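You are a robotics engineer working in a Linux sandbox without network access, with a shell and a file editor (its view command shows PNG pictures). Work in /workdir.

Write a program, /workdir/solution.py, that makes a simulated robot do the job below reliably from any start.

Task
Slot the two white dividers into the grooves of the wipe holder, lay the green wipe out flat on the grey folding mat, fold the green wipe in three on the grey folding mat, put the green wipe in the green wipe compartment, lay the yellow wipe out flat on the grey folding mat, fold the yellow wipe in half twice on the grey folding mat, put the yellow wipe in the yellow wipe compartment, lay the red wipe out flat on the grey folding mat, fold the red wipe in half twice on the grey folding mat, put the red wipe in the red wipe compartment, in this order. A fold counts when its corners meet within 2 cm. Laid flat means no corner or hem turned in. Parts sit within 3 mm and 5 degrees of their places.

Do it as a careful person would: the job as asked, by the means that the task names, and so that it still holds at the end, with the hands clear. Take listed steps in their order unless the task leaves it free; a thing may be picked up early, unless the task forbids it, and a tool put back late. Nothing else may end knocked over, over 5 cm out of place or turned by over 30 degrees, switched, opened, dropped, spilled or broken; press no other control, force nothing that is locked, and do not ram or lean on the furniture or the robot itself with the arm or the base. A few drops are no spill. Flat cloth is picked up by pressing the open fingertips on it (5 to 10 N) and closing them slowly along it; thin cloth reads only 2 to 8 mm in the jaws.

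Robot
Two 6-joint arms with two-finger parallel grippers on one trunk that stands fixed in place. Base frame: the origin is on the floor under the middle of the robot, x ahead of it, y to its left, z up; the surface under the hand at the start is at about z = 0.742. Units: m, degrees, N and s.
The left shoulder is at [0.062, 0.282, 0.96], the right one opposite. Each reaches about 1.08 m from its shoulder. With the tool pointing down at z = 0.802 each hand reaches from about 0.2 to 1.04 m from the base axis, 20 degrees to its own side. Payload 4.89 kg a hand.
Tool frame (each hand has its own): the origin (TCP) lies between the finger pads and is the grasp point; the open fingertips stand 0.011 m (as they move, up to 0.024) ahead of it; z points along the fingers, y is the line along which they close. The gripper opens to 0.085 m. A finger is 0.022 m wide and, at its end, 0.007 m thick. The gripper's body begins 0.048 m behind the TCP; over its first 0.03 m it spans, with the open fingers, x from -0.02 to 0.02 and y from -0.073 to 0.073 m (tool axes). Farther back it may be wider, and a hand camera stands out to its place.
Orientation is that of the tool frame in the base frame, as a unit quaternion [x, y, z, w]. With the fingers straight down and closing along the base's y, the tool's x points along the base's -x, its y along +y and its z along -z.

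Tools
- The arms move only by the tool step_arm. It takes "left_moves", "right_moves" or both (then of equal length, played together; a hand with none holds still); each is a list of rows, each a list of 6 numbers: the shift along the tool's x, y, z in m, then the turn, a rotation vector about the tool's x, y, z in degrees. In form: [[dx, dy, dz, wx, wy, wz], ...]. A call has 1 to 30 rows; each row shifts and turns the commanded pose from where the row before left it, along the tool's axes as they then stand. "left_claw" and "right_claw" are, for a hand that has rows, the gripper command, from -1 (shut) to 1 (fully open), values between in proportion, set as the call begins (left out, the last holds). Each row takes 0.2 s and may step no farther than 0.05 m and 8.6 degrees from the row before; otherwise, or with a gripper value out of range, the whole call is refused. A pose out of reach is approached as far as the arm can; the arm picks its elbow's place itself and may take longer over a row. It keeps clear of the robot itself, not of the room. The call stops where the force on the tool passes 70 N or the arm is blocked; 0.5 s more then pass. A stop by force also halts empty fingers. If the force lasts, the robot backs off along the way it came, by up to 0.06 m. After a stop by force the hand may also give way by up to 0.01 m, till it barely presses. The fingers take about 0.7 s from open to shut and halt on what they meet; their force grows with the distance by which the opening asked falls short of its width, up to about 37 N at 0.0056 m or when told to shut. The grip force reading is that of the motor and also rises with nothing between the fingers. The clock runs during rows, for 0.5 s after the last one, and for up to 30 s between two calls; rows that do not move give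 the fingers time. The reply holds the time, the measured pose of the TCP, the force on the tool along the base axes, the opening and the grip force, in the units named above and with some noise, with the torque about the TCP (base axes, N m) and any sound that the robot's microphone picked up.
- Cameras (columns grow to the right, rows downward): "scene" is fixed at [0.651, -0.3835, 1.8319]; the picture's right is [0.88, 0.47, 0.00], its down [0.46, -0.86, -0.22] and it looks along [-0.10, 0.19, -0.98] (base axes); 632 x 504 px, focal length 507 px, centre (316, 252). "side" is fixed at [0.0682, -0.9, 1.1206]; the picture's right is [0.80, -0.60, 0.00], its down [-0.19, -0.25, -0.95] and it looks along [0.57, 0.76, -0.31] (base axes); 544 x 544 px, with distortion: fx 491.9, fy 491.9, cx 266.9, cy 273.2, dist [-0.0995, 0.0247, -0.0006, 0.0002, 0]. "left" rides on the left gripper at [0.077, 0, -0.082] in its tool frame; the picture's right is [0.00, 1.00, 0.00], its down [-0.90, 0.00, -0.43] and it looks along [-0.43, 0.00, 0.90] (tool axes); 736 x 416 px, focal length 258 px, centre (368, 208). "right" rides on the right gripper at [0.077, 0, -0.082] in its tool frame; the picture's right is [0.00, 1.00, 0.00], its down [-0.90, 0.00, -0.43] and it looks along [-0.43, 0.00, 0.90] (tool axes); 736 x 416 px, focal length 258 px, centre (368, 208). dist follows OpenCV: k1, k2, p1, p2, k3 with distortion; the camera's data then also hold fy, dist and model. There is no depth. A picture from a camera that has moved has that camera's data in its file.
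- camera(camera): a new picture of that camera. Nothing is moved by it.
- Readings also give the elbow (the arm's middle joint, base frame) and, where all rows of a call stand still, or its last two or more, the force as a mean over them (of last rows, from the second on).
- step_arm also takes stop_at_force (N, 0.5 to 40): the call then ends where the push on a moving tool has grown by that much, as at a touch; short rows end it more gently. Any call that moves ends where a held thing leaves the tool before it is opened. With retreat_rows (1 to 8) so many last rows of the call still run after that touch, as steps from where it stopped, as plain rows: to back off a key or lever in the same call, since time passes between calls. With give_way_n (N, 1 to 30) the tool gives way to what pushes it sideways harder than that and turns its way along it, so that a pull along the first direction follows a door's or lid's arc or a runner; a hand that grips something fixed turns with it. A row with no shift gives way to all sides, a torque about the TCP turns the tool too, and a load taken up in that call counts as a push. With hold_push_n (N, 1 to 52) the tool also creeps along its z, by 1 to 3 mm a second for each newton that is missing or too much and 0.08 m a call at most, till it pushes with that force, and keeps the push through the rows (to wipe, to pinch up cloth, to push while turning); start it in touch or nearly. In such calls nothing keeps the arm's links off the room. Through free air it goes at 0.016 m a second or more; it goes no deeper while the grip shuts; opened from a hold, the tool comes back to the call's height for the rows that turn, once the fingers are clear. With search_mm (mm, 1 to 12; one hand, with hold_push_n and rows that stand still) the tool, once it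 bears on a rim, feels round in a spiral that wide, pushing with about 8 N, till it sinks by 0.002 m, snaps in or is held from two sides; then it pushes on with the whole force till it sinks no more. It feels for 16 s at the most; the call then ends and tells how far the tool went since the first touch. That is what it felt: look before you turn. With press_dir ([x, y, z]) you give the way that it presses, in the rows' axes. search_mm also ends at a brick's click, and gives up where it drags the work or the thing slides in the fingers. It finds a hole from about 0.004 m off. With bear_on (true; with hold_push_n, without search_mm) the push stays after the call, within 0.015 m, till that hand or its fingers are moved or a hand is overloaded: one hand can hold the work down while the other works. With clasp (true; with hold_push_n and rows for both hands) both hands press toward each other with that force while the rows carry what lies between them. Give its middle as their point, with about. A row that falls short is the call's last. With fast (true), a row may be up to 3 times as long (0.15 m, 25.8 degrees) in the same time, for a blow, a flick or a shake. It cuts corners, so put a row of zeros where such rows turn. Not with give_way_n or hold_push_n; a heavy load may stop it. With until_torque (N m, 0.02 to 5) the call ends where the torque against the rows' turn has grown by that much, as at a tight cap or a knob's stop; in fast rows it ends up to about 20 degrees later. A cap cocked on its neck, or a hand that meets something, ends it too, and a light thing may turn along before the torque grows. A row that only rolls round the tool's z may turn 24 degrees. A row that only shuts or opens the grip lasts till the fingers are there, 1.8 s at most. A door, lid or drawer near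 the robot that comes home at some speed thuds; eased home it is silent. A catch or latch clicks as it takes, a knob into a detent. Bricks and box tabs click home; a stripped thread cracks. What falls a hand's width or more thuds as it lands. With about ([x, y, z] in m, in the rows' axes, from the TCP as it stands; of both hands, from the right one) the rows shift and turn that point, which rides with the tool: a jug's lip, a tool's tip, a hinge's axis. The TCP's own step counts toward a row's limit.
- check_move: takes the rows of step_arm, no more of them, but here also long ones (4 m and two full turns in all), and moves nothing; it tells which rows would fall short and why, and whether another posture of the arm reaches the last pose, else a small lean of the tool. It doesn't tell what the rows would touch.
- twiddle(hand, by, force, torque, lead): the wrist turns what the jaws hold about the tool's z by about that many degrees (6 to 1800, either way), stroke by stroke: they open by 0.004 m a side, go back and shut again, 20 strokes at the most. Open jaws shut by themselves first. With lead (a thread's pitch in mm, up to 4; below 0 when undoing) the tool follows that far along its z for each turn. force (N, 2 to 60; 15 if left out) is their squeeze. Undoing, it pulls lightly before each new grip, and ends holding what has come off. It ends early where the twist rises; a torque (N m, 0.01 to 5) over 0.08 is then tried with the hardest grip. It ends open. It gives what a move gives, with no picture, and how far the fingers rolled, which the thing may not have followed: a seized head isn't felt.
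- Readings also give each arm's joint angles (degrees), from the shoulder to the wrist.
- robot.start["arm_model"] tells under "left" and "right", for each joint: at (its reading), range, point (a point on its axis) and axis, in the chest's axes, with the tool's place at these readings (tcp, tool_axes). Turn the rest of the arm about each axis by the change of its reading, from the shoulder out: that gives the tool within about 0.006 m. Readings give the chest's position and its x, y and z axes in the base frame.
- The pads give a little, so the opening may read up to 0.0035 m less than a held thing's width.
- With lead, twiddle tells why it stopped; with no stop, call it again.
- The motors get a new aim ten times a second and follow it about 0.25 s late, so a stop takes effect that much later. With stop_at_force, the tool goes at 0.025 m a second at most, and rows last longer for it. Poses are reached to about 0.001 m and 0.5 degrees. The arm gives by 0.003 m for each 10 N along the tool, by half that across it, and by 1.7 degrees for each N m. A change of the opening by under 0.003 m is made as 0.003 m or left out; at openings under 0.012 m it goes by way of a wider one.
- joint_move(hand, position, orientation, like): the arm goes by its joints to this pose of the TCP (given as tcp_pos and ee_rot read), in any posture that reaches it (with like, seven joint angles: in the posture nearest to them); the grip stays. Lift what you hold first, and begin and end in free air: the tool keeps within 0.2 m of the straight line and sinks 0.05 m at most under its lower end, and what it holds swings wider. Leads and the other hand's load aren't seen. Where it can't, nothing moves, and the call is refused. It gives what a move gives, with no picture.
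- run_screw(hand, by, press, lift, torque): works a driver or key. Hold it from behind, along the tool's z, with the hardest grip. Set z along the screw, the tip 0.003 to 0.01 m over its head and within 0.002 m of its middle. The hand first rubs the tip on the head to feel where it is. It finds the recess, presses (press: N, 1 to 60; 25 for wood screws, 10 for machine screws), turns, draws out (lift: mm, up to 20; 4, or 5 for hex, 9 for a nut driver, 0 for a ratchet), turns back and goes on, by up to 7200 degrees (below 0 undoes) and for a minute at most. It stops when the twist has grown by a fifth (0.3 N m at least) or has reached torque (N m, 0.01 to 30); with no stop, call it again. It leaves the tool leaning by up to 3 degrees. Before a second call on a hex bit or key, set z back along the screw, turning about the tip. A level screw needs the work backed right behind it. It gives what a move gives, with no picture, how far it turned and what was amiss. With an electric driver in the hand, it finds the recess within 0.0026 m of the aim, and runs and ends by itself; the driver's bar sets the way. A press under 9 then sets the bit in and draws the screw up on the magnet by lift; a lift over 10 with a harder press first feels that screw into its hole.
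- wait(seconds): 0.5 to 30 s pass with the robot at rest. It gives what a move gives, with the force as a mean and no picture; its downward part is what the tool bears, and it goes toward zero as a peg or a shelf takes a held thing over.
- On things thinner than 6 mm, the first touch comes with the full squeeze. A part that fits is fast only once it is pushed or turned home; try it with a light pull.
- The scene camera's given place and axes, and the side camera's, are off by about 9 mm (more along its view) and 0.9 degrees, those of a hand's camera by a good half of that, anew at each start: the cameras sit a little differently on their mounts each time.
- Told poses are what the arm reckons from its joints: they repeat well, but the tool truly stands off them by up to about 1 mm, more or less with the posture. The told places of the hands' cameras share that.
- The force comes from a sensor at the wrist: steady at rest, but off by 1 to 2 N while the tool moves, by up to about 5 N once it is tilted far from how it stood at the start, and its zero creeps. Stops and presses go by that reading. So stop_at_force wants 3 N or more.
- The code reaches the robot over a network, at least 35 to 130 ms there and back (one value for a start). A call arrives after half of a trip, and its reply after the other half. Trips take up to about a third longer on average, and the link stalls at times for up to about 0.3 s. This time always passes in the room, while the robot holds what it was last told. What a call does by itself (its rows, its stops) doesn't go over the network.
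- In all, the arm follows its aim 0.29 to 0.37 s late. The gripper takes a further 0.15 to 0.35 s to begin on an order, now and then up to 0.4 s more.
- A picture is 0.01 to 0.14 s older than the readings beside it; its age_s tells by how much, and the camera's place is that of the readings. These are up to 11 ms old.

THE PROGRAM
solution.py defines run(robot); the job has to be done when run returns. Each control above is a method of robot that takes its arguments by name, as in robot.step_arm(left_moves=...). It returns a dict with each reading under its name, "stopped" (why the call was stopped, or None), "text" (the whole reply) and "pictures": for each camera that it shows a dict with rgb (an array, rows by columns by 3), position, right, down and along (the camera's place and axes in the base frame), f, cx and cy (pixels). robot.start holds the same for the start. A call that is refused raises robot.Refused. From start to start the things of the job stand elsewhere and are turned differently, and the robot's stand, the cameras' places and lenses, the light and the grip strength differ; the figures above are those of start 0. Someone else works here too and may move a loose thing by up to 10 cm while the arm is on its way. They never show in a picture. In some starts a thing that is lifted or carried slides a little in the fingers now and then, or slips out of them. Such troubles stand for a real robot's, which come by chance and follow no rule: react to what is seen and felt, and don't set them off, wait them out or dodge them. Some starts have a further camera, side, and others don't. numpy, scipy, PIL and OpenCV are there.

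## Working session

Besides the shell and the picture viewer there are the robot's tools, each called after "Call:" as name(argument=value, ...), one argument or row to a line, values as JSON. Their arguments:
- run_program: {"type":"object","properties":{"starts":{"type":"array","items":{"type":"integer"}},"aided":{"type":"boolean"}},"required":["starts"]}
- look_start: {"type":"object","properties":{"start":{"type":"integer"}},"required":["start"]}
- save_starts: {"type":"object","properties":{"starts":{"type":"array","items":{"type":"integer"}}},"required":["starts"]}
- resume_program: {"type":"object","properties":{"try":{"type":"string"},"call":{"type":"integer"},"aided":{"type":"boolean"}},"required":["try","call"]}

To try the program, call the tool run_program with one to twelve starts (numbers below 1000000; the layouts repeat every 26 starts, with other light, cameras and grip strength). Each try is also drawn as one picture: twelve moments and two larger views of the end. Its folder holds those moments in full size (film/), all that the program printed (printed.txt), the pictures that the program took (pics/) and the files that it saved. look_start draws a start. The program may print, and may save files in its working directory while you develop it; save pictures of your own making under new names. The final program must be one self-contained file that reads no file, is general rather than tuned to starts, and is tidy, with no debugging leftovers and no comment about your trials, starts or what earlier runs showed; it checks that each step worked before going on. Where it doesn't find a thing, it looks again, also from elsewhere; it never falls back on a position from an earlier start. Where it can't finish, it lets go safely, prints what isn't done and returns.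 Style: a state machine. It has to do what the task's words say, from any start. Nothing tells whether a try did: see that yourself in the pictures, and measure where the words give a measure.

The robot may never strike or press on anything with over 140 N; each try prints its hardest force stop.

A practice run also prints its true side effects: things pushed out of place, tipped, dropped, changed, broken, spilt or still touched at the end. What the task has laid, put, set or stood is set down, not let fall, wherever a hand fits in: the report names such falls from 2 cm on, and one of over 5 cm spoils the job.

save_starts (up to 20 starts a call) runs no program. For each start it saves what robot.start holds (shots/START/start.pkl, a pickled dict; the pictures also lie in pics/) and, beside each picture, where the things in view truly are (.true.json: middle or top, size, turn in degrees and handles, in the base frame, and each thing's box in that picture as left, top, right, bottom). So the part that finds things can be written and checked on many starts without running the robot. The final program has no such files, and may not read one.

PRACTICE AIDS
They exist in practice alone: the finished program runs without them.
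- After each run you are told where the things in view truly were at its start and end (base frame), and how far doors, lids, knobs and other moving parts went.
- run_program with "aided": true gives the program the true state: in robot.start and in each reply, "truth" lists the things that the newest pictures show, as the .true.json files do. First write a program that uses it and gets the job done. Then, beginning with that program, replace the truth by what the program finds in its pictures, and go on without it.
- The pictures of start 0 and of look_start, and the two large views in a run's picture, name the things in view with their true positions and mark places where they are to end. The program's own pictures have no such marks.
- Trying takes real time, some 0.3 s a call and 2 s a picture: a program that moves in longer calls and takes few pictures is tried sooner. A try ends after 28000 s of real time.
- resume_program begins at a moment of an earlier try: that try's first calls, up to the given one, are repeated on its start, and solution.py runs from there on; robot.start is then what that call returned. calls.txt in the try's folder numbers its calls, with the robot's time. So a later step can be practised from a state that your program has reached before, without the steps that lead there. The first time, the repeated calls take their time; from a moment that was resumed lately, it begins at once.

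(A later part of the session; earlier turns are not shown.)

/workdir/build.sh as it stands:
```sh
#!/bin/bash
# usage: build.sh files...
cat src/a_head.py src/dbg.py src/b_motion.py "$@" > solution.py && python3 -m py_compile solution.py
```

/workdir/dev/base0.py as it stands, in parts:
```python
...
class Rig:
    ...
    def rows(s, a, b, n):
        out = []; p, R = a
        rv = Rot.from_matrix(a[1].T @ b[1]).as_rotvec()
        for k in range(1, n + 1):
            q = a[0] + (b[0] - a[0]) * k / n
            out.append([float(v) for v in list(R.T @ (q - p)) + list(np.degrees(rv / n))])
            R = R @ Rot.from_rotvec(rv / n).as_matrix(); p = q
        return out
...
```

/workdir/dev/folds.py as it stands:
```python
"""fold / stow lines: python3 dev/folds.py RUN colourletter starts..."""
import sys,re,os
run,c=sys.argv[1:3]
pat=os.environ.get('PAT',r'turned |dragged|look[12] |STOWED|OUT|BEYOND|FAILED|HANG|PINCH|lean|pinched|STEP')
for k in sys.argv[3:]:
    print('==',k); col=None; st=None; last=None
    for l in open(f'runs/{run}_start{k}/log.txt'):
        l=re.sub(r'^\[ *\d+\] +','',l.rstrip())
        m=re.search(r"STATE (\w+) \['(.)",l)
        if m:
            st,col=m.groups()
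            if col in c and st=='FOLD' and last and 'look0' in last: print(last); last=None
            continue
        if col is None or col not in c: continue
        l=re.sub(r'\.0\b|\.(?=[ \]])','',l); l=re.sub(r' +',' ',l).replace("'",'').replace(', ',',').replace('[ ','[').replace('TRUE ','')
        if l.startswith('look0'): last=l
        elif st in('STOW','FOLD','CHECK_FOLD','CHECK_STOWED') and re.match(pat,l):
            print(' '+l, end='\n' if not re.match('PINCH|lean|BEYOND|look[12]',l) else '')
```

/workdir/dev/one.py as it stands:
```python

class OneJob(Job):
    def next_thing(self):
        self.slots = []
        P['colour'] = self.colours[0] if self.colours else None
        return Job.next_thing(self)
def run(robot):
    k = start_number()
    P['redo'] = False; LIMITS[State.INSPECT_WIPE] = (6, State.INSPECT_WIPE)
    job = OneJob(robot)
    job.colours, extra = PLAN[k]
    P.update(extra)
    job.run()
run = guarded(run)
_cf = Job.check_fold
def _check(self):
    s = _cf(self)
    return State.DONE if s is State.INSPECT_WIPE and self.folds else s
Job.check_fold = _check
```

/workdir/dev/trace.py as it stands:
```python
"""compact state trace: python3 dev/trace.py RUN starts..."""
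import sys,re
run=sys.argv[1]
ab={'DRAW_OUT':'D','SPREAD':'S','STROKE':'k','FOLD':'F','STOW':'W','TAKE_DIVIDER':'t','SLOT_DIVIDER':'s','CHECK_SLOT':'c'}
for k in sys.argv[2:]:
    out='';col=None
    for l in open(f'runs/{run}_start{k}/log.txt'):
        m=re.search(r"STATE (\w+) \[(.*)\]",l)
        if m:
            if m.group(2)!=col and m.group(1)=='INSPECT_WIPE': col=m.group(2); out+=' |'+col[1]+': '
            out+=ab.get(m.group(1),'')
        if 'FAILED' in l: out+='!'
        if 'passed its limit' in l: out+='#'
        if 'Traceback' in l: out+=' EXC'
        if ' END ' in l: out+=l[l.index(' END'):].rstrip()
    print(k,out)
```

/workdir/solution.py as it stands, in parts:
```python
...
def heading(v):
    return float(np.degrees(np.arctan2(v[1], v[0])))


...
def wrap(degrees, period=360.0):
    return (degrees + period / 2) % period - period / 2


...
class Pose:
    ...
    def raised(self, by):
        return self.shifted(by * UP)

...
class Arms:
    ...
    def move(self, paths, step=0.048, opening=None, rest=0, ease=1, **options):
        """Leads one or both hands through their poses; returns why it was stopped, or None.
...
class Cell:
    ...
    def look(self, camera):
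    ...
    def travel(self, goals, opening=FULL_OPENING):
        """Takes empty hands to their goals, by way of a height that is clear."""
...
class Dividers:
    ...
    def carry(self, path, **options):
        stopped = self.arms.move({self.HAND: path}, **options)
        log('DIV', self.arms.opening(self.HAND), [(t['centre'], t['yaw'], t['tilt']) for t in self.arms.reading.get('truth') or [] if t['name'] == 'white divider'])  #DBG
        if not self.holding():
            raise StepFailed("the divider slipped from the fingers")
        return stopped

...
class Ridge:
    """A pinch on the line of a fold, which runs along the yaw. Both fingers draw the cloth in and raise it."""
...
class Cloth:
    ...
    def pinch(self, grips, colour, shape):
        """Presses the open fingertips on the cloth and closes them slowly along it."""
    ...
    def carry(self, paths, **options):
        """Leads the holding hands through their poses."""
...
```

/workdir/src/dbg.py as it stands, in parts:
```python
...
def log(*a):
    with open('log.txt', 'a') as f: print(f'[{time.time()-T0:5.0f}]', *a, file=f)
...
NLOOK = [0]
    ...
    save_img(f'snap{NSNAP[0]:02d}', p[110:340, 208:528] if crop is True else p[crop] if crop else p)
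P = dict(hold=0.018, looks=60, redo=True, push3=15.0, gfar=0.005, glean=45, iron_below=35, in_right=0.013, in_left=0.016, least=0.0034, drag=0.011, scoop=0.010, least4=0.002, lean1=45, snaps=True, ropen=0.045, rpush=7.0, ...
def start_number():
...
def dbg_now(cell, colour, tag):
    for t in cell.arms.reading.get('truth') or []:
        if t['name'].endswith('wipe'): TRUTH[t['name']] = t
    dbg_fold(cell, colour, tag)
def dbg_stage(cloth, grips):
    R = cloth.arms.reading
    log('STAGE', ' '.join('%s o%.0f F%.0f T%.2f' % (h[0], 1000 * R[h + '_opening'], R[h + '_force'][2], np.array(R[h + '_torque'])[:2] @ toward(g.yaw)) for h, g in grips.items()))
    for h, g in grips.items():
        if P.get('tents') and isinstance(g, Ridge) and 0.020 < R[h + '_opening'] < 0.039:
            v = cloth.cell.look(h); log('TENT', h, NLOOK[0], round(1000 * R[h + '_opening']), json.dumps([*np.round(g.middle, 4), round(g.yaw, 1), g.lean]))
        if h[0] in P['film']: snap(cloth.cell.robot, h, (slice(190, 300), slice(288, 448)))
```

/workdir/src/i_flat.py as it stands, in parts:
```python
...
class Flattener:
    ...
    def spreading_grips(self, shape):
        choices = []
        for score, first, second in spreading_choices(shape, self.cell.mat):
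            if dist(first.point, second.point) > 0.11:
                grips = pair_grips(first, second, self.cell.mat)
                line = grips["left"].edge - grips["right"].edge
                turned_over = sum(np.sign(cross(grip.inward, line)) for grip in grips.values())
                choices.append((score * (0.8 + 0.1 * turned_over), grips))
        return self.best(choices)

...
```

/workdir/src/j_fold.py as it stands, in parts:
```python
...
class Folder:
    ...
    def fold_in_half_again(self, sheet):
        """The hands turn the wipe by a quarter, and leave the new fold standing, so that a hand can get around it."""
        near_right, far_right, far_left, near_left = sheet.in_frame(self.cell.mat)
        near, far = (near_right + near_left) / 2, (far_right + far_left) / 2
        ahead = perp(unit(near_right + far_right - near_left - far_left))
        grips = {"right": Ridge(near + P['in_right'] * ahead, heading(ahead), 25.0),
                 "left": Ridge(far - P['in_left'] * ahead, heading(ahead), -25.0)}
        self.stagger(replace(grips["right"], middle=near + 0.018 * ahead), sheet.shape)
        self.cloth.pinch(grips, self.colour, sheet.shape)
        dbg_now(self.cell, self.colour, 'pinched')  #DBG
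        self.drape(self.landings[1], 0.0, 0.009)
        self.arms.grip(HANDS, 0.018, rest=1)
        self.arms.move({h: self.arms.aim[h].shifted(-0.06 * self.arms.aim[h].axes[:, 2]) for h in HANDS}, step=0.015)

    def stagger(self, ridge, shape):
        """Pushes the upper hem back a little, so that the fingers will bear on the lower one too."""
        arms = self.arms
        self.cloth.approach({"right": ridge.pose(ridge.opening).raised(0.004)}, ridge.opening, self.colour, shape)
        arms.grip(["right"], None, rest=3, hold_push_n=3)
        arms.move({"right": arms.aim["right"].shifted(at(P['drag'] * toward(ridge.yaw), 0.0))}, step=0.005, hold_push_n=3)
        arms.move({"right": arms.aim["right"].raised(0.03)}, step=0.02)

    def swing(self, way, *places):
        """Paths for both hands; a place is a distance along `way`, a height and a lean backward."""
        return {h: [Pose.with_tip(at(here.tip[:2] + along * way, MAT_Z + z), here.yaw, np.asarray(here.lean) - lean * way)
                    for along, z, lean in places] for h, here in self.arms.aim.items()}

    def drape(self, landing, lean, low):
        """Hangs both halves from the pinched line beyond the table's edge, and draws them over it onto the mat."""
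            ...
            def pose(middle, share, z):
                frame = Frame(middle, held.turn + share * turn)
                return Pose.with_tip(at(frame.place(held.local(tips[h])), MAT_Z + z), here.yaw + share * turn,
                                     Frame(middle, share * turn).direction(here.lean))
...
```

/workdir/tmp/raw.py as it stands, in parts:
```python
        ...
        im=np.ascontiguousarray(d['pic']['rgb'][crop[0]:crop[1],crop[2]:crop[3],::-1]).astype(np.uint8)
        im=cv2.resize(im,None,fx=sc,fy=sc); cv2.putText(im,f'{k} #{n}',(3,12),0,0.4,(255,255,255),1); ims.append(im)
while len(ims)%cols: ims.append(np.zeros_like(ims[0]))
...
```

View /workdir/tmp/v.png

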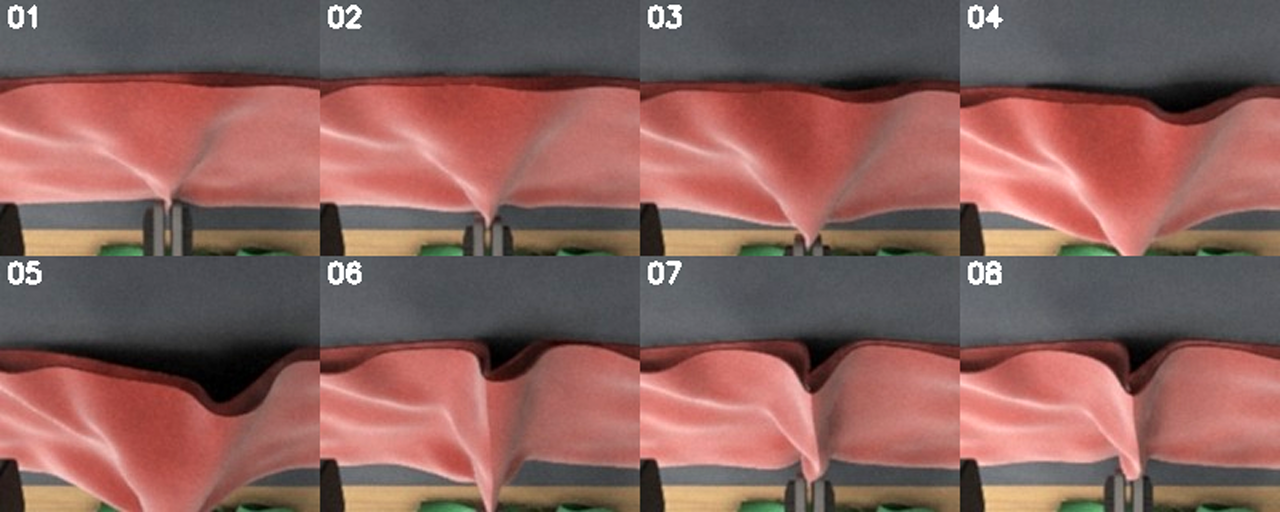

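```bash
cd /workdir && python3 - <<'E'
p='src/j_fold.py'; s=open(p).read()
a=s.index('        grips = {"right": Ridge(near + P[\'in_right\']'); b=s.index("        dbg_now(self.cell, self.colour, 'pinched')  #DBG\n        self.drape(self.landings[1]")
s=s[:a]+'''        self.cloth.pinch({"left": Ridge(far - P['in_left'] * ahead, heading(ahead), -25.0)}, self.colour, sheet.shape)
        self.raise_ridge("left")
        self.close_around("right", Ridge(near + P['in_right'] * ahead, heading(ahead), 25.0))
'''+s[b:]
a=s.index('    def stagger('); b=s.index('    def swing(')
s=s[:a]+'''    def raise_ridge(self, hand):
        """Lifting the pinched end draws both layers in; set down again, they stand as a ridge all the way to the hems."""
        here = self.arms.aim[hand]
        self.cloth.carry({hand: [here.raised(P['rlift']), here.raised(P['rlift']), here.raised(P['rdown'])]}, step=0.012)
        dbg_now(self.cell, self.colour, 'turned')  #DBG

    def close_around(self, hand, ridge):
        arms, opening = self.arms, 0.056
        self.cell.travel({hand: ridge.pose(opening).raised(0.045)}, opening=opening)
        self.cell.look(hand); log('RIDGE', NLOOK[0], json.dumps([*np.round(ridge.middle, 4), round(ridge.yaw, 1)]))  #DBG
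        arms.move({hand: ridge.pose(opening).raised(P['rover'])}, step=0.02)
        for opening in (0.035, 0.016, 0.0):
            dbg_stage(self.cloth, {hand: ridge})  #DBG
            arms.move({hand: ridge.pose(opening).raised(P['rover'])}, opening=opening, rest=1)
        log('PINCH', arms.opening(hand))  #DBG

'''+s[b:]
open(p,'w').write(s)
p='src/dbg.py'; s=open(p).read()
s=s.replace("in_right=0.013","in_right=0.02, rlift=0.052, rdown=0.008, rover=0.007").replace("0.020 < R[h + '_opening'] < 0.039","0.020 < R[h + '_opening'] < 0.039")
open(p,'w').write(s)
E
cat > dev/plan.py <<'E'
PLAN = {k: ([c], {}) for k, c in {22:'red', 1:'red', 5:'red', 15:'red', 4:'yellow', 16:'yellow', 9:'red', 14:'yellow', 24:'red', 3:'yellow', 23:'yellow', 10:'yellow'}.items()}
E
./build.sh src/[c-k]_*.py dev/plan.py dev/one.py && python3 -c "import ast;ast.parse(open('solution.py').read())"; grep -B6 'FAILED a hand did' runs/083_start15/log.txt runs/083_start16/log.txt | cut -d: -f2- | cut -c25-330
```

```text
-[  187] TRUE look0 r 0.66 -84,-28,5 -77,134,3 192,109,12 101,-53,16 
-[  187] SHEET [270. 180. 266. 204.] miss [9. 3. 2. 3.] dent [10.  3.  0.  2.] 8 False
-[  187] CHOICE 0.77 [('l', array([0.174, 0.115]), -187, 1), ('r', array([-0.06 ,  0.135]), -7, 1)]
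-[  187] STATE SPREAD ['red'] 79
 of reach, approached as far as the arm can: row 9 (row 9: the arm would meet the other arm; short by 0.056 m and 1.0 degrees)']
of reach, approached as far as the arm can: row 1 (row 1: the arm would meet the other arm; short by 0.037 m and 0.0 degrees)', 'right hand out of reach, approached as far as the arm can: row 1 (row 1: the arm would meet the other arm; short by 0.085 m and 1.0 degrees)']
d not get to its place

-[  233] TRUE look0 y 0.97 -168,-100,3 100,-100,13 103,176,6 -156,163,1 
-[  233] SHEET [276. 283. 278. 274.] miss [ 2.  1. -0. 21.] dent [1. 2. 3. 3.] 2 True
-[  233] CHOICE 0.97 [('l', array([-0.151, -0.101]), 1, 1), ('r', array([ 0.091, -0.102]), 180, 1)]
-[  233] STATE SPREAD ['yellow'] 114
(left hand): the arm was blocked (arm near the other arm); the commanded pose is now the meas ['stops so far: 1']
of reach, approached as far as the arm can: row 2 (row 2: the arm would meet the other arm; short by 0.011 m and 0.0 degrees)', 'right hand out of reach, approached as far as the arm can: row 2 (row 2: the arm would meet the other arm; short by 0.023 m and 7.0 degrees)', 'stops so far: 1']
d not get to its place
```

```bash
cd /workdir && python3 - <<'E'
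p='src/i_flat.py'; s=open(p).read()
s=s.replace('''                choices.append((score * (0.8 + 0.1 * turned_over), grips))''','''                abreast = np.interp(abs(wrap(heading(line) - 90)), (55, 95), (1.0, 0.6))      # else the arms may meet
                choices.append((score * abreast * (0.8 + 0.1 * turned_over), grips))''')
open(p,'w').write(s)
E
./build.sh src/[c-k]_*.py dev/plan.py dev/one.py && python3 -c "import ast;ast.parse(open('solution.py').read())"
```

```text
(no output)
```

Call:
run_program(
  starts=[22,1,5,15,9,14,24,23,10],
  aided=true,
)

```text
start 22: the program ran to its end; ended at 257 s after 149 calls; force stops 0; side effects: none; picture: runs/087_start22/film.png
truly, at the start (base frame, m): white divider middle [0.701, -0.365, 0.78], turned -90.0 degrees; white divider middle [0.745, -0.365, 0.78], turned -90.0 degrees; green wipe middle [0.773, 0.044, 0.754], its own corners [[0.785, 0.085, 0.741], [0.719, 0.136, 0.751], [0.746, -0.054, 0.741], [0.843, -0.058, 0.743]], 34% lying open; grey folding mat top [0.488, -0.005, 0.741], turned -90.0 degrees; green wipe compartment top [0.594, -0.373, 0.744], turned -90.0 degrees; yellow wipe middle [0.43, 0.308, 0.756], its own corners [[0.41, 0.272, 0.741], [0.478, 0.209, 0.756], [0.455, 0.411, 0.741], [0.35, 0.363, 0.742]], 28% lying open; yellow wipe compartment top [0.432, -0.287, 0.744], turned -90.0 degrees; red wipe middle [0.723, 0.383, 0.755], its own corners [[0.694, 0.367, 0.741], [0.645, 0.306, 0.748], [0.828, 0.4, 0.741], [0.799, 0.49, 0.742]], 35% lying open; red wipe compartment top [0.432, -0.459, 0.744], turned -90.0 degrees
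truly, at the end (base frame, m): white divider middle [0.701, -0.365, 0.78], turned -90.0 degrees; white divider middle [0.745, -0.365, 0.78], turned -90.0 degrees; green wipe middle [0.773, 0.044, 0.754], its own corners [[0.785, 0.085, 0.741], [0.719, 0.136, 0.751], [0.746, -0.054, 0.741], [0.843, -0.058, 0.743]], 34% lying open; grey folding mat top [0.488, -0.005, 0.741], turned -90.0 degrees; green wipe compartment top [0.594, -0.373, 0.744], turned -90.0 degrees; yellow wipe middle [0.43, 0.308, 0.756], its own corners [[0.41, 0.272, 0.741], [0.478, 0.209, 0.756], [0.455, 0.411, 0.741], [0.35, 0.363, 0.742]], 28% lying open; yellow wipe compartment top [0.432, -0.287, 0.744], turned -90.0 degrees; red wipe middle [0.408, -0.445, 0.764], its own corners [[0.418, -0.38, 0.762], [0.368, -0.518, 0.745], [0.382, -0.518, 0.759], [0.306, -0.42, 0.809]], 28% lying open; red wipe compartment top [0.432, -0.459, 0.744], turned -90.0 degrees
Done.

start 1: the program ran to its end; ended at 240 s after 144 calls; force stops 0; side effects: none; picture: runs/087_start1/film.png
truly, at the start (base frame, m): white divider middle [0.751, -0.365, 0.78], turned -90.0 degrees; white divider middle [0.795, -0.365, 0.78], turned -90.0 degrees; green wipe middle [0.838, 0.109, 0.756], its own corners [[0.867, 0.136, 0.741], [0.816, 0.205, 0.761], [0.777, 0.029, 0.741], [0.871, 0.015, 0.743]], 26% lying open; grey folding mat top [0.538, -0.005, 0.741], turned -90.0 degrees; green wipe compartment top [0.644, -0.373, 0.744], turned -90.0 degrees; yellow wipe middle [0.483, 0.298, 0.756], its own corners [[0.459, 0.273, 0.741], [0.521, 0.205, 0.758], [0.55, 0.387, 0.741], [0.451, 0.408, 0.742]], 30% lying open; yellow wipe compartment top [0.482, -0.287, 0.744], turned -90.0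 degrees; red wipe middle [0.72, 0.34, 0.755], its own corners [[0.682, 0.363, 0.741], [0.62, 0.293, 0.756], [0.81, 0.3, 0.741], [0.819, 0.416, 0.742]], 33% lying open; red wipe compartment top [0.482, -0.459, 0.744], turned -90.0 degrees
truly, at the end (base frame, m): white divider middle [0.751, -0.365, 0.78], turned -90.0 degrees; white divider middle [0.795, -0.365, 0.78], turned -90.0 degrees; green wipe middle [0.838, 0.109, 0.756], its own corners [[0.867, 0.136, 0.741], [0.816, 0.205, 0.761], [0.777, 0.029, 0.741], [0.871, 0.015, 0.743]], 26% lying open; grey folding mat top [0.538, -0.005, 0.741], turned -90.0 degrees; green wipe compartment top [0.644, -0.373, 0.744], turned -90.0 degrees; yellow wipe middle [0.483, 0.298, 0.756], its own corners [[0.458, 0.273, 0.741], [0.523, 0.206, 0.758], [0.55, 0.387, 0.741], [0.451, 0.408, 0.742]], 30% lying open; yellow wipe compartment top [0.482, -0.287, 0.744], turned -90.0 degrees; red wipe middle [0.491, -0.457, 0.75], its own corners [[0.42, -0.53, 0.746], [0.42, -0.518, 0.75], [0.462, -0.541, 0.745], [0.423, -0.5, 0.754]], 28% lying open; red wipe compartment top [0.482, -0.459, 0.744], turned -90.0 degrees
Done.

start 5: the program ran to its end; ended at 192 s after 106 calls; force stops 0; side effects: none; picture: runs/087_start5/film.png
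truly, at the start (base frame, m): white divider middle [0.801, -0.365, 0.78], turned -90.0 degrees; white divider middle [0.845, -0.365, 0.78], turned -90.0 degrees; green wipe middle [0.883, 0.09, 0.757], its own corners [[0.896, 0.126, 0.741], [0.83, 0.182, 0.761], [0.881, -0.026, 0.75], [0.893, 0.008, 0.741]], 28% lying open; grey folding mat top [0.588, -0.005, 0.741], turned -90.0 degrees; green wipe compartment top [0.694, -0.373, 0.744], turned -90.0 degrees; yellow wipe middle [0.545, 0.321, 0.755], its own corners [[0.543, 0.292, 0.741], [0.601, 0.228, 0.755], [0.515, 0.383, 0.743], [0.524, 0.403, 0.741]], 26% lying open; yellow wipe compartment top [0.532, -0.287, 0.744], turned -90.0 degrees; red wipe middle [0.814, 0.385, 0.754], its own corners [[0.773, 0.41, 0.741], [0.715, 0.346, 0.751], [0.909, 0.335, 0.741], [0.929, 0.454, 0.743]], 33% lying open; red wipe compartment top [0.532, -0.459, 0.744], turned -90.0 degrees
truly, at the end (base frame, m): white divider middle [0.801, -0.365, 0.78], turned -90.0 degrees; white divider middle [0.845, -0.365, 0.78], turned -90.0 degrees; green wipe middle [0.883, 0.09, 0.757], its own corners [[0.896, 0.126, 0.741], [0.83, 0.182, 0.761], [0.881, -0.026, 0.75], [0.893, 0.008, 0.741]], 28% lying open; grey folding mat top [0.588, -0.005, 0.741], turned -90.0 degrees; green wipe compartment top [0.694, -0.373, 0.744], turned -90.0 degrees; yellow wipe middle [0.545, 0.321, 0.755], its own corners [[0.543, 0.292, 0.741], [0.601, 0.228, 0.755], [0.515, 0.383, 0.743], [0.524, 0.403, 0.741]], 26% lying open; yellow wipe compartment top [0.532, -0.287, 0.744], turned -90.0 degrees; red wipe middle [0.617, 0.062, 0.75], its own corners [[0.558, 0.062, 0.743], [0.707, 0.075, 0.744], [0.585, -0.046, 0.757], [0.52, -0.048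, 0.749]], 45% lying open; red wipe compartment top [0.532, -0.459, 0.744], turned -90.0 degrees
spread: the pinch did not catch the wipe
Not done: the red wipe

start 15: the program ran to its end; ended at 183 s after 116 calls; force stops 0; side effects: none; picture: runs/087_start15/film.png
truly, at the start (base frame, m): white divider middle [0.801, -0.465, 0.78], turned -90.0 degrees; white divider middle [0.845, -0.465, 0.78], turned -90.0 degrees; green wipe middle [0.879, -0.055, 0.755], its own corners [[0.899, -0.019, 0.741], [0.836, 0.044, 0.754], [0.821, -0.149, 0.741], [0.955, -0.166, 0.743]], 35% lying open; grey folding mat top [0.588, -0.105, 0.741], turned -90.0 degrees; green wipe compartment top [0.694, -0.473, 0.744], turned -90.0 degrees; yellow wipe middle [0.502, 0.266, 0.754], its own corners [[0.509, 0.233, 0.741], [0.572, 0.181, 0.751], [0.485, 0.322, 0.751], [0.422, 0.372, 0.742]], 31% lying open; yellow wipe compartment top [0.532, -0.387, 0.744], turned -90.0 degrees; red wipe middle [0.824, 0.271, 0.757], its own corners [[0.801, 0.282, 0.741], [0.737, 0.229, 0.759], [0.847, 0.274, 0.764], [0.929, 0.318, 0.744]], 28% lying open; red wipe compartment top [0.532, -0.559, 0.744], turned -90.0 degrees
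truly, at the end (base frame, m): white divider middle [0.801, -0.465, 0.78], turned -90.0 degrees; white divider middle [0.845, -0.465, 0.78], turned -90.0 degrees; green wipe middle [0.879, -0.055, 0.755], its own corners [[0.899, -0.019, 0.741], [0.836, 0.044, 0.754], [0.821, -0.149, 0.741], [0.955, -0.166, 0.743]], 35% lying open; grey folding mat top [0.588, -0.105, 0.741], turned -90.0 degrees; green wipe compartment top [0.694, -0.473, 0.744], turned -90.0 degrees; yellow wipe middle [0.502, 0.266, 0.754], its own corners [[0.509, 0.233, 0.741], [0.572, 0.181, 0.751], [0.485, 0.322, 0.751], [0.422, 0.372, 0.742]], 31% lying open; yellow wipe compartment top [0.532, -0.387, 0.744], turned -90.0 degrees; red wipe middle [0.535, -0.558, 0.749], its own corners [[0.477, -0.628, 0.761], [0.481, -0.624, 0.745], [0.465, -0.618, 0.748], [0.466, -0.622, 0.748]], 27% lying open; red wipe compartment top [0.532, -0.559, 0.744], turned -90.0 degrees
Done.

start 9: the program ran to its end; ended at 225 s after 134 calls; force stops 0; side effects: none; picture: runs/087_start9/film.png
truly, at the start (base frame, m): white divider middle [0.851, -0.315, 0.78], turned -90.0 degrees; white divider middle [0.895, -0.315, 0.78], turned -90.0 degrees; green wipe middle [0.945, 0.1, 0.756], its own corners [[0.969, 0.131, 0.741], [0.907, 0.194, 0.763], [0.848, 0.034, 0.741], [0.963, -0.002, 0.745]], 31% lying open; grey folding mat top [0.638, 0.045, 0.741], turned -90.0 degrees; green wipe compartment top [0.744, -0.323, 0.744], turned -90.0 degrees; yellow wipe middle [0.548, 0.394, 0.756], its own corners [[0.52, 0.358, 0.741], [0.583, 0.293, 0.75], [0.608, 0.481, 0.741], [0.471, 0.508, 0.744]], 36% lying open; yellow wipe compartment top [0.582, -0.237, 0.744], turned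 -90.0 degrees; red wipe middle [0.806, 0.421, 0.756], its own corners [[0.778, 0.449, 0.741], [0.701, 0.412, 0.753], [0.884, 0.385, 0.742], [0.916, 0.487, 0.746]], 35% lying open; red wipe compartment top [0.582, -0.409, 0.744], turned -90.0 degrees
truly, at the end (base frame, m): white divider middle [0.851, -0.315, 0.78], turned -90.0 degrees; white divider middle [0.895, -0.315, 0.78], turned -90.0 degrees; green wipe middle [0.945, 0.1, 0.756], its own corners [[0.969, 0.131, 0.741], [0.907, 0.194, 0.763], [0.848, 0.034, 0.741], [0.963, -0.002, 0.745]], 31% lying open; grey folding mat top [0.638, 0.045, 0.741], turned -90.0 degrees; green wipe compartment top [0.744, -0.323, 0.744], turned -90.0 degrees; yellow wipe middle [0.548, 0.394, 0.756], its own corners [[0.52, 0.358, 0.741], [0.583, 0.293, 0.75], [0.608, 0.481, 0.741], [0.471, 0.508, 0.744]], 36% lying open; yellow wipe compartment top [0.582, -0.237, 0.744], turned -90.0 degrees; red wipe middle [0.584, -0.408, 0.749], its own corners [[0.512, -0.465, 0.754], [0.531, -0.47, 0.753], [0.511, -0.468, 0.747], [0.512, -0.469, 0.754]], 26% lying open; red wipe compartment top [0.582, -0.409, 0.744], turned -90.0 degrees
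Done.

start 14: the program ran to its end; ended at 150 s after 90 calls; force stops 0; side effects: none; picture: runs/087_start14/film.png
truly, at the start (base frame, m): white divider middle [0.901, -0.465, 0.78], turned -90.0 degrees; white divider middle [0.945, -0.465, 0.78], turned -90.0 degrees; green wipe middle [0.985, -0.047, 0.755], its own corners [[1.002, -0.011, 0.741], [0.937, 0.05, 0.761], [0.932, -0.134, 0.741], [1.046, -0.155, 0.744]], 32% lying open; grey folding mat top [0.688, -0.105, 0.741], turned -90.0 degrees; green wipe compartment top [0.794, -0.473, 0.744], turned -90.0 degrees; yellow wipe middle [0.605, 0.198, 0.759], its own corners [[0.567, 0.158, 0.741], [0.629, 0.104, 0.762], [0.689, 0.259, 0.741], [0.578, 0.287, 0.743]], 27% lying open; yellow wipe compartment top [0.632, -0.387, 0.744], turned -90.0 degrees; red wipe middle [0.891, 0.246, 0.757], its own corners [[0.861, 0.263, 0.741], [0.792, 0.205, 0.75], [0.973, 0.23, 0.742], [0.987, 0.302, 0.741]], 34% lying open; red wipe compartment top [0.632, -0.559, 0.744], turned -90.0 degrees
truly, at the end (base frame, m): white divider middle [0.901, -0.465, 0.78], turned -90.0 degrees; white divider middle [0.945, -0.465, 0.78], turned -90.0 degrees; green wipe middle [0.985, -0.047, 0.755], its own corners [[1.002, -0.011, 0.741], [0.937, 0.05, 0.761], [0.932, -0.134, 0.741], [1.046, -0.155, 0.744]], 32% lying open; grey folding mat top [0.688, -0.105, 0.741], turned -90.0 degrees; green wipe compartment top [0.794, -0.473, 0.744], turned -90.0 degrees; yellow wipe middle [0.607, -0.092, 0.744], its own corners [[0.563, 0.059, 0.747], [0.528, 0.032, 0.742], [0.562, -0.245, 0.742], [0.532, -0.215, 0.752]], 53% lying open; yellow wipe compartment top [0.632, -0.387, 0.744], turned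 -90.0 degrees; red wipe middle [0.891, 0.246, 0.757], its own corners [[0.861, 0.263, 0.741], [0.792, 0.205, 0.75], [0.973, 0.23, 0.742], [0.987, 0.302, 0.741]], 34% lying open; red wipe compartment top [0.632, -0.559, 0.744], turned -90.0 degrees
Not done: the yellow wipe

start 24: the program ran to its end; ended at 256 s after 145 calls; force stops 0; side effects: none; picture: runs/087_start24/film.png
truly, at the start (base frame, m): white divider middle [0.801, -0.465, 0.78], turned -90.0 degrees; white divider middle [0.845, -0.465, 0.78], turned -90.0 degrees; green wipe middle [0.909, 0.005, 0.755], its own corners [[0.916, 0.046, 0.741], [0.874, 0.11, 0.754], [0.9, -0.082, 0.745], [0.988, -0.037, 0.743]], 29% lying open; grey folding mat top [0.588, -0.105, 0.741], turned -90.0 degrees; green wipe compartment top [0.694, -0.473, 0.744], turned -90.0 degrees; yellow wipe middle [0.526, 0.265, 0.755], its own corners [[0.499, 0.227, 0.741], [0.56, 0.16, 0.755], [0.589, 0.354, 0.741], [0.443, 0.379, 0.743]], 38% lying open; yellow wipe compartment top [0.532, -0.387, 0.744], turned -90.0 degrees; red wipe middle [0.77, 0.24, 0.755], its own corners [[0.732, 0.263, 0.741], [0.67, 0.193, 0.756], [0.86, 0.2, 0.741], [0.869, 0.316, 0.742]], 33% lying open; red wipe compartment top [0.532, -0.559, 0.744], turned -90.0 degrees
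truly, at the end (base frame, m): white divider middle [0.801, -0.465, 0.78], turned -90.0 degrees; white divider middle [0.845, -0.465, 0.78], turned -90.0 degrees; green wipe middle [0.909, 0.005, 0.755], its own corners [[0.916, 0.046, 0.741], [0.874, 0.11, 0.754], [0.9, -0.082, 0.745], [0.988, -0.037, 0.743]], 29% lying open; grey folding mat top [0.588, -0.105, 0.741], turned -90.0 degrees; green wipe compartment top [0.694, -0.473, 0.744], turned -90.0 degrees; yellow wipe middle [0.526, 0.265, 0.755], its own corners [[0.499, 0.227, 0.741], [0.56, 0.16, 0.755], [0.589, 0.354, 0.741], [0.443, 0.379, 0.743]], 38% lying open; yellow wipe compartment top [0.532, -0.387, 0.744], turned -90.0 degrees; red wipe middle [0.551, -0.555, 0.75], its own corners [[0.473, -0.613, 0.75], [0.476, -0.609, 0.745], [0.488, -0.616, 0.747], [0.501, -0.617, 0.762]], 25% lying open; red wipe compartment top [0.532, -0.559, 0.744], turned -90.0 degrees
Done.

start 23: the program ran to its end; ended at 161 s after 97 calls; force stops 0; side effects: none; picture: runs/087_start23/film.png
truly, at the start (base frame, m): white divider middle [0.751, -0.465, 0.78], turned -90.0 degrees; white divider middle [0.795, -0.465, 0.78], turned -90.0 degrees; green wipe middle [0.848, 0.019, 0.757], its own corners [[0.874, 0.054, 0.741], [0.816, 0.109, 0.757], [0.859, -0.016, 0.741], [0.899, -0.078, 0.743]], 25% lying open; grey folding mat top [0.538, -0.105, 0.741], turned -90.0 degrees; green wipe compartment top [0.644, -0.473, 0.744], turned -90.0 degrees; yellow wipe middle [0.479, 0.278, 0.757], its own corners [[0.471, 0.247, 0.741], [0.559, 0.216, 0.751], [0.514, 0.382, 0.741], [0.384, 0.355, 0.741]], 33% lying open; yellow wipe compartment top [0.482, -0.387, 0.744], turned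 -90.0 degrees; red wipe middle [0.72, 0.24, 0.755], its own corners [[0.682, 0.263, 0.741], [0.62, 0.193, 0.756], [0.81, 0.2, 0.741], [0.819, 0.316, 0.742]], 33% lying open; red wipe compartment top [0.482, -0.559, 0.744], turned -90.0 degrees
truly, at the end (base frame, m): white divider middle [0.751, -0.465, 0.78], turned -90.0 degrees; white divider middle [0.795, -0.465, 0.78], turned -90.0 degrees; green wipe middle [0.848, 0.019, 0.757], its own corners [[0.874, 0.054, 0.741], [0.816, 0.109, 0.757], [0.859, -0.016, 0.741], [0.899, -0.078, 0.743]], 25% lying open; grey folding mat top [0.538, -0.105, 0.741], turned -90.0 degrees; green wipe compartment top [0.644, -0.473, 0.744], turned -90.0 degrees; yellow wipe middle [0.53, -0.095, 0.743], its own corners [[0.393, 0.044, 0.743], [0.394, -0.229, 0.749], [0.663, -0.235, 0.754], [0.661, 0.042, 0.755]], 98% lying open; yellow wipe compartment top [0.482, -0.387, 0.744], turned -90.0 degrees; red wipe middle [0.72, 0.24, 0.755], its own corners [[0.682, 0.263, 0.741], [0.62, 0.193, 0.756], [0.81, 0.2, 0.741], [0.819, 0.316, 0.742]], 33% lying open; red wipe compartment top [0.482, -0.559, 0.744], turned -90.0 degrees
spread: the pinch did not catch the wipe
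Not done: the yellow wipe

start 10: the program ran to its end; ended at 205 s after 114 calls; force stops 0; side effects: none; picture: runs/087_start10/film.png
truly, at the start (base frame, m): white divider middle [0.701, -0.315, 0.78], turned -90.0 degrees; white divider middle [0.745, -0.315, 0.78], turned -90.0 degrees; green wipe middle [0.745, 0.155, 0.755], its own corners [[0.745, 0.205, 0.741], [0.684, 0.24, 0.758], [0.688, 0.06, 0.741], [0.82, 0.063, 0.743]], 31% lying open; grey folding mat top [0.488, 0.045, 0.741], turned -90.0 degrees; green wipe compartment top [0.594, -0.323, 0.744], turned -90.0 degrees; yellow wipe middle [0.446, 0.356, 0.756], its own corners [[0.436, 0.321, 0.741], [0.494, 0.266, 0.748], [0.474, 0.457, 0.741], [0.403, 0.438, 0.741]], 33% lying open; yellow wipe compartment top [0.432, -0.237, 0.744], turned -90.0 degrees; red wipe middle [0.67, 0.39, 0.755], its own corners [[0.632, 0.413, 0.741], [0.57, 0.343, 0.756], [0.76, 0.35, 0.741], [0.769, 0.466, 0.742]], 33% lying open; red wipe compartment top [0.432, -0.409, 0.744], turned -90.0 degrees
truly, at the end (base frame, m): white divider middle [0.701, -0.315, 0.78], turned -90.0 degrees; white divider middle [0.745, -0.315, 0.78], turned -90.0 degrees; green wipe middle [0.746, 0.156, 0.755], its own corners [[0.742, 0.206, 0.742], [0.687, 0.244, 0.758], [0.688, 0.058, 0.741], [0.82, 0.063, 0.743]], 31% lying open; grey folding mat top [0.488, 0.045, 0.741], turned -90.0 degrees; green wipe compartment top [0.594, -0.323, 0.744], turned -90.0 degrees; yellow wipe middle [0.601, -0.015, 0.752], its own corners [[0.599, 0.175, 0.751], [0.583, -0.021, 0.744], [0.574, -0.128, 0.746], [0.499, -0.057, 0.742]], 36% lying open; yellow wipe compartment top [0.432, -0.237, 0.744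], turned -90.0 degrees; red wipe middle [0.67, 0.39, 0.755], its own corners [[0.632, 0.413, 0.741], [0.57, 0.343, 0.756], [0.76, 0.35, 0.741], [0.769, 0.466, 0.742]], 33% lying open; red wipe compartment top [0.432, -0.409, 0.744], turned -90.0 degrees
Not done: the yellow wipe
```

```bash
cd /workdir; python3 dev/trace.py 087 22 1 5 15 9 14 24 23 10;  PAT='look[12] |STOWED|OUT|BEYOND|FAILED|HANG|PINCH' python3 dev/folds.py 087 yr 22 1 5 15 9 14 24 23 10 | cut -c1-230
```

```text
22  |r: DSSSFFW END [] 257
1  |r: DSSSFFW END [] 240
5  |r: DS!SSSD END ['the red wipe'] 192
15  |r: DSFFW END [] 183
9  |r: DSSFFW END [] 225
14  |y: DSSF END ['the yellow wipe'] 150
24  |r: DSSSFFW END [] 256
23  |y: DS!SSkS END ['the yellow wipe'] 160
10  |y: DSDSSS END ['the yellow wipe'] 205
== 22
look0 r 0.98 134,-119,13 -131,-121,10 -141,148,10 132,149,4
 PINCH [(l,R,0,0.0023),(r,R,0,0.0044)] HANG high 18,-14,-117 -15,-7,-118 -23,256,-116 4,258,-122
 look1 r 0.51 -43,-129,1 -38,-120,13 -39,145,17 -42,145,10 max2d 10 3d 16 OUT [[-48,-129],[91,-128],[91,149],[-48,156]]
 PINCH [(l,R,-25,0.0036)] PINCH 0.004 HANG high -3,-2,-132 22,-3,-110 -33,-11,-105 -11,-10,-128
 look2 r 0.27 -45,-92,6 -29,-93,1 -27,-100,21 -42,-93,14 max2d 20 3d 25 OUT [[-51,-105],[104,-85],[85,47],[-50,46]]
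 PINCH 0.0088 HANG high 0.0092 100,122,-165 48,-44,-122 -1,-27,-118 -30,36,-209
 STOWED r 0.28 -70,-376,21 -120,-514,4 -106,-514,18 -182,-416,68 max2d 14 3d 20
== 1
look0 r 0.97 133,146,10 123,-129,14 -145,-128,5 -137,149,11
 PINCH [(l,R,0,0.0025),(r,R,0,0.0025)] HANG high 19,264,-117 15,-15,-118 -7,-17,-124 -0,259,-118
 look1 r 0.52 -62,154,1 -64,-126,1 -63,-128,8 -58,148,12 max2d 7 3d 13 OUT [[-68,-130],[72,-129],[73,151],[-66,153]]
 PINCH [(l,R,-25,0.0032)] PINCH 0.0021 HANG high -6,-9,-134 1,10,-134 16,-5,-100 -27,35,-136
 look2 r 0.27 -64,-89,1 -65,-72,5 -33,-92,1 -72,-50,9 max2d 40 3d 41 OUT [[-71,-92],[76,-86],[74,48],[-73,67]]
 PINCH 0.0032 HANG high 0.0029 -7,-74,-124 -5,-61,-126 -7,-83,-84 -20,-35,-122
 STOWED r 0.28 -118,-525,5 -118,-513,9 -76,-536,4 -115,-495,13 max2d 43 3d 43
 BEYOND 7 [9 1]== 5
== 15
look0 r 0.99 -116,169,7 -142,-104,2 130,-124,7 147,141,17
 PINCH [(l,R,0,0.0043),(r,R,0,0.0024)] HANG high -3,261,-123 -5,-11,-125 6,-13,-123 19,256,-115
 look1 r 0.52 -110,147,14 -113,-126,7 -114,-127,1 -115,147,1 max2d 5 3d 14 OUT [[-117,-127],[22,-130],[22,152],[-116,150]]
 PINCH [(l,R,-25,0.0019)] PINCH 0.0041 HANG high -27,-19,-104 7,-12,-112 -6,-4,-128 -3,-11,-120
 look2 r 0.27 -96,-22,17 -96,-17,1 -113,-9,5 -111,-16,3 max2d 21 3d 25 OUT [[-114,-23],[39,-7],[18,126],[-119,123]]
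 PINCH 0.0031 HANG high 0.0024 -13,-59,-128 12,-59,-128 5,-51,-143 5,-53,-140
 STOWED r 0.27 -112,-524,20 -108,-520,4 -124,-514,7 -123,-518,7 max2d 17 3d 20
 BEYOND -2 [4 1]== 9
look0 r 1 130,147,4 -146,152,1 -147,-125,1 126,-121,15
 PINCH [(l,R,0,0.0024),(r,R,0,0.0027)] HANG high 8,259,-123 -3,259,-126 -0,-15,-124 17,-8,-121
 look1 r 0.53 -143,149,1 -143,148,4 -144,-127,3 -144,-126,1 max2d 1 3d 3 OUT [[-150,-129],[-7,-128],[-7,154],[-146,152]]
 PINCH [(l,R,-25,0.0044)] PINCH 0.0024 HANG high -5,-5,-131 -10,-18,-102 23,0,-128 1,-5,-132
 look2 r 0.26 -145,-109,10 -126,-116,10 -146,-106,2 -147,-106,9 max2d 23 3d 24 OUT [[-151,-115],[-6,-108],[-6,25],[-148,34]]
 PINCH 0.0032 HANG high 0.0027 -9,-58,-129 -12,-64,-107 5,-57,-136 -9,-62,-127
 STOWED r 0.26 -126,-511,13 -107,-516,12 -127,-514,6 -126,-515,13 max2d 20 3d 21
 BEYOND -7 [4 2]== 14
look0 y 0.96 -150,138,9 124,142,7 130,-126,12 -138,-137,13
 PINCH [(l,R,0,0.0027),(r,R,0,0.0027)] HANG high -13,270,-107 11,246,-138 20,-27,-103 -10,-2,-136
 look1 y 0.53 -126,164,6 -161,137,1 -127,-140,1 -157,-110,11 max2d 44 3d 44 OUT [[-150,-136],[-14,-127],[-10,152],[-155,161]]
== 24
look0 r 0.97 126,152,13 129,-114,1 -142,-129,1 -138,146,12
 PINCH [(l,R,0,0.0028),(r,R,0,0.0024)] HANG high 17,266,-120 -1,-3,-122 -4,-14,-124 -14,260,-115
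 look1 r 0.53 -114,153,1 -106,-117,9 -112,-127,13 -106,147,13 max2d 12 3d 16 OUT [[-116,-131],[23,-129],[23,151],[-116,152]]
 PINCH [(l,R,-25,0.004)] PINCH 0.0036 HANG high 9,-3,-135 19,-4,-125 15,-15,-115 -18,-10,-108
 look2 r 0.25 -117,-14,6 -113,-10,1 -95,-19,5 -97,-9,19 max2d 23 3d 24 OUT [[-117,-19],[25,-13],[22,121],[-118,127]]
 PINCH 0.004 HANG high 0.0028 -6,-55,-131 6,-56,-127 9,-58,-120 -27,-61,-94
 STOWED r 0.25 -116,-507,9 -113,-503,4 -101,-510,6 -88,-511,21 max2d 28 3d 31
 BEYOND 10 [19 5]== 23
== 10
```

```bash
cd /workdir && cat > dev/ridges.py <<'E'
"""python3 dev/ridges.py RUN scale starts: ridge look, following tent looks and the quarter look"""
import sys,re,pickle,glob,cv2,numpy as np
run,sc=sys.argv[1],float(sys.argv[2]); rows=[]
def im(k,n,r0,c0=288):
    d=pickle.load(open(glob.glob(f'runs/{run}_start{k}/look{n:03d}_*.pkl')[0],'rb'))
    a=np.ascontiguousarray(np.clip(d['pic']['rgb'][r0:r0+110,c0:c0+160,::-1]*1.4,0,255)).astype(np.uint8)
    a=cv2.resize(a,None,fx=sc,fy=sc,interpolation=cv2.INTER_CUBIC); cv2.putText(a,f'{k} #{n}',(3,12),0,0.4,(255,255,255),1); return a
for k in sys.argv[3:]:
    L=open(f'runs/{run}_start{k}/log.txt').read()
    for m in re.finditer(r'RIDGE (\d+)',L):
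        n=int(m.group(1)); rows.append(np.hstack([im(k,n-2,185),im(k,n-1,185),im(k,n,150),im(k,n+1,185),im(k,n+2,115),im(k,n+3,140)]))
cv2.imwrite('tmp/v.png',np.vstack(rows))
E
python3 dev/ridges.py 087 1.4 22 1 15 9 24; PAT='turned |pinched' python3 dev/folds.py 087 yr 22 1 15 9 24 | grep -v look0 | cut -c1-100
```

```text
== 22
 turned r 0.44 -23,-118,1 -17,-106,13 -20,125,19 -25,131,10 max2d 13 3d 18
 pinched r 0.43 -29,-113,1 -28,-95,13 -27,120,19 -25,131,10 max2d 18 3d 22
 pinched r 0.26 -45,-92,6 -29,-93,1 -17,-96,22 -40,-92,14 max2d 28 3d 32
== 1
 turned r 0.44 -48,149,1 -39,-115,1 -41,-89,10 -39,122,10 max2d 28 3d 30
 pinched r 0.42 -55,138,1 -40,-114,1 -43,-87,8 -45,115,12 max2d 27 3d 28
 pinched r 0.26 -61,-89,1 -64,-72,6 -31,-92,3 -58,-54,9 max2d 39 3d 39
== 15
 turned r 0.43 -92,127,14 -90,-111,7 -92,-114,1 -97,133,1 max2d 8 3d 15
 pinched r 0.42 -97,123,13 -101,-99,4 -93,-112,1 -97,133,1 max2d 15 3d 16
 pinched r 0.27 -96,-23,17 -96,-17,1 -113,-9,5 -111,-15,3 max2d 22 3d 25
== 9
 turned r 0.45 -122,137,1 -120,131,4 -129,-101,7 -129,-117,1 max2d 16 3d 17
 pinched r 0.45 -123,136,1 -129,122,4 -132,-99,6 -131,-114,1 max2d 15 3d 16
 pinched r 0.26 -143,-107,13 -118,-114,9 -146,-106,3 -146,-106,12 max2d 29 3d 30
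== 24
 turned r 0.46 -91,145,1 -96,-110,10 -103,-104,3 -83,128,13 max2d 19 3d 22
 pinched r 0.46 -99,137,1 -99,-106,11 -108,-101,3 -92,120,13 max2d 18 3d 22
 pinched r 0.25 -114,-11,8 -112,-11,1 -95,-19,5 -86,-8,19 max2d 28 3d 32
```

View /workdir/tmp/v.png

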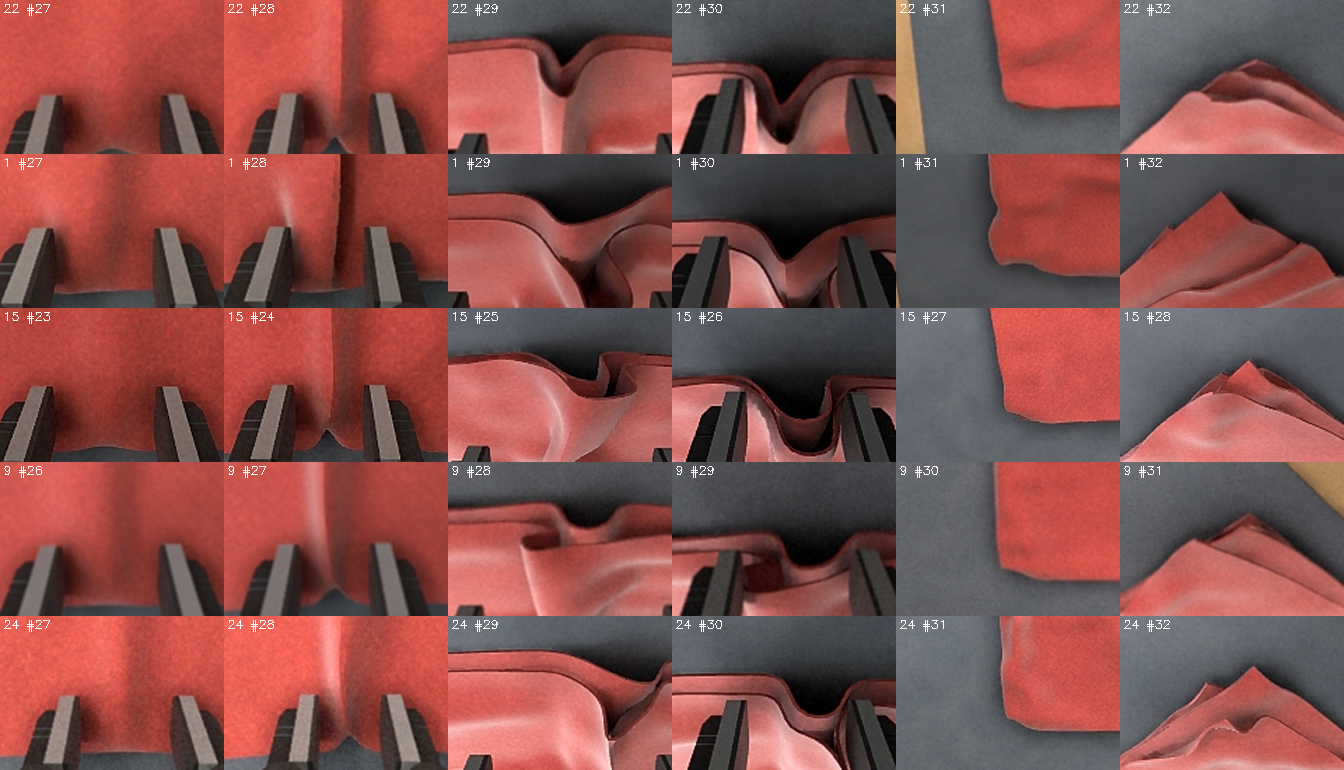

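```bash
cd /workdir && cat > tmp/t1.py <<'E'
import sys,re,pickle,glob,cv2,numpy as np
ims=[]
for a in sys.argv[1:]:
    run,k=a.split(':'); seen=set()
    for l in open(f'runs/{run}_start{k}/log.txt'):
        m=re.search(r'TENT (\w+) (\d+) (\d+) \[.*, 0.0\]',l)
        if m and int(m.group(3))<30 and m.group(1) not in seen:
            seen.add(m.group(1))
            d=pickle.load(open(glob.glob(f'runs/{run}_start{k}/look{int(m.group(2)):03d}_*.pkl')[0],'rb'))
            im=np.clip(d['pic']['rgb'][205:275,318:418,::-1]*1.5,0,255).astype(np.uint8)
            if m.group(1)=='left': im=im[:,::-1]
            im=cv2.resize(np.ascontiguousarray(im),None,fx=1.4,fy=1.4,interpolation=cv2.INTER_CUBIC); cv2.putText(im,f'{run[1:]}:{k}{m.group(1)[0]}',(3,12),0,0.4,(255,255,255),1); cv2.line(im,(70,0),(70,22),(255,255,255),1); ims.append(im)
while len(ims)%10: ims.append(np.zeros_like(ims[0]))
cv2.imwrite('tmp/v.png',np.vstack([np.hstack(ims[i:i+10]) for i in range(0,len(ims),10)]))
E
python3 tmp/t1.py 083:{22,1,5,15,9,14,24,23,10} 087:{22,1,15,9,14,24}; grep -E 'SHEET|TENT' runs/087_start14/log.txt | tail -5 | cut -c9-
```

```text
SHEET [275. 270. 276. 276.] miss [ 7.  1. -0.  1.] dent [4. 1. 5. 1.] 9 True
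TENT left 17 34 [0.6732, 0.0228, -86.3, 0.0]
TENT right 18 32 [0.6891, -0.2226, 93.7, 0.0]
TENT left 19 23 [0.6732, 0.0228, -86.3, 0.0]
TENT right 20 23 [0.6891, -0.2226, 93.7, 0.0]
```

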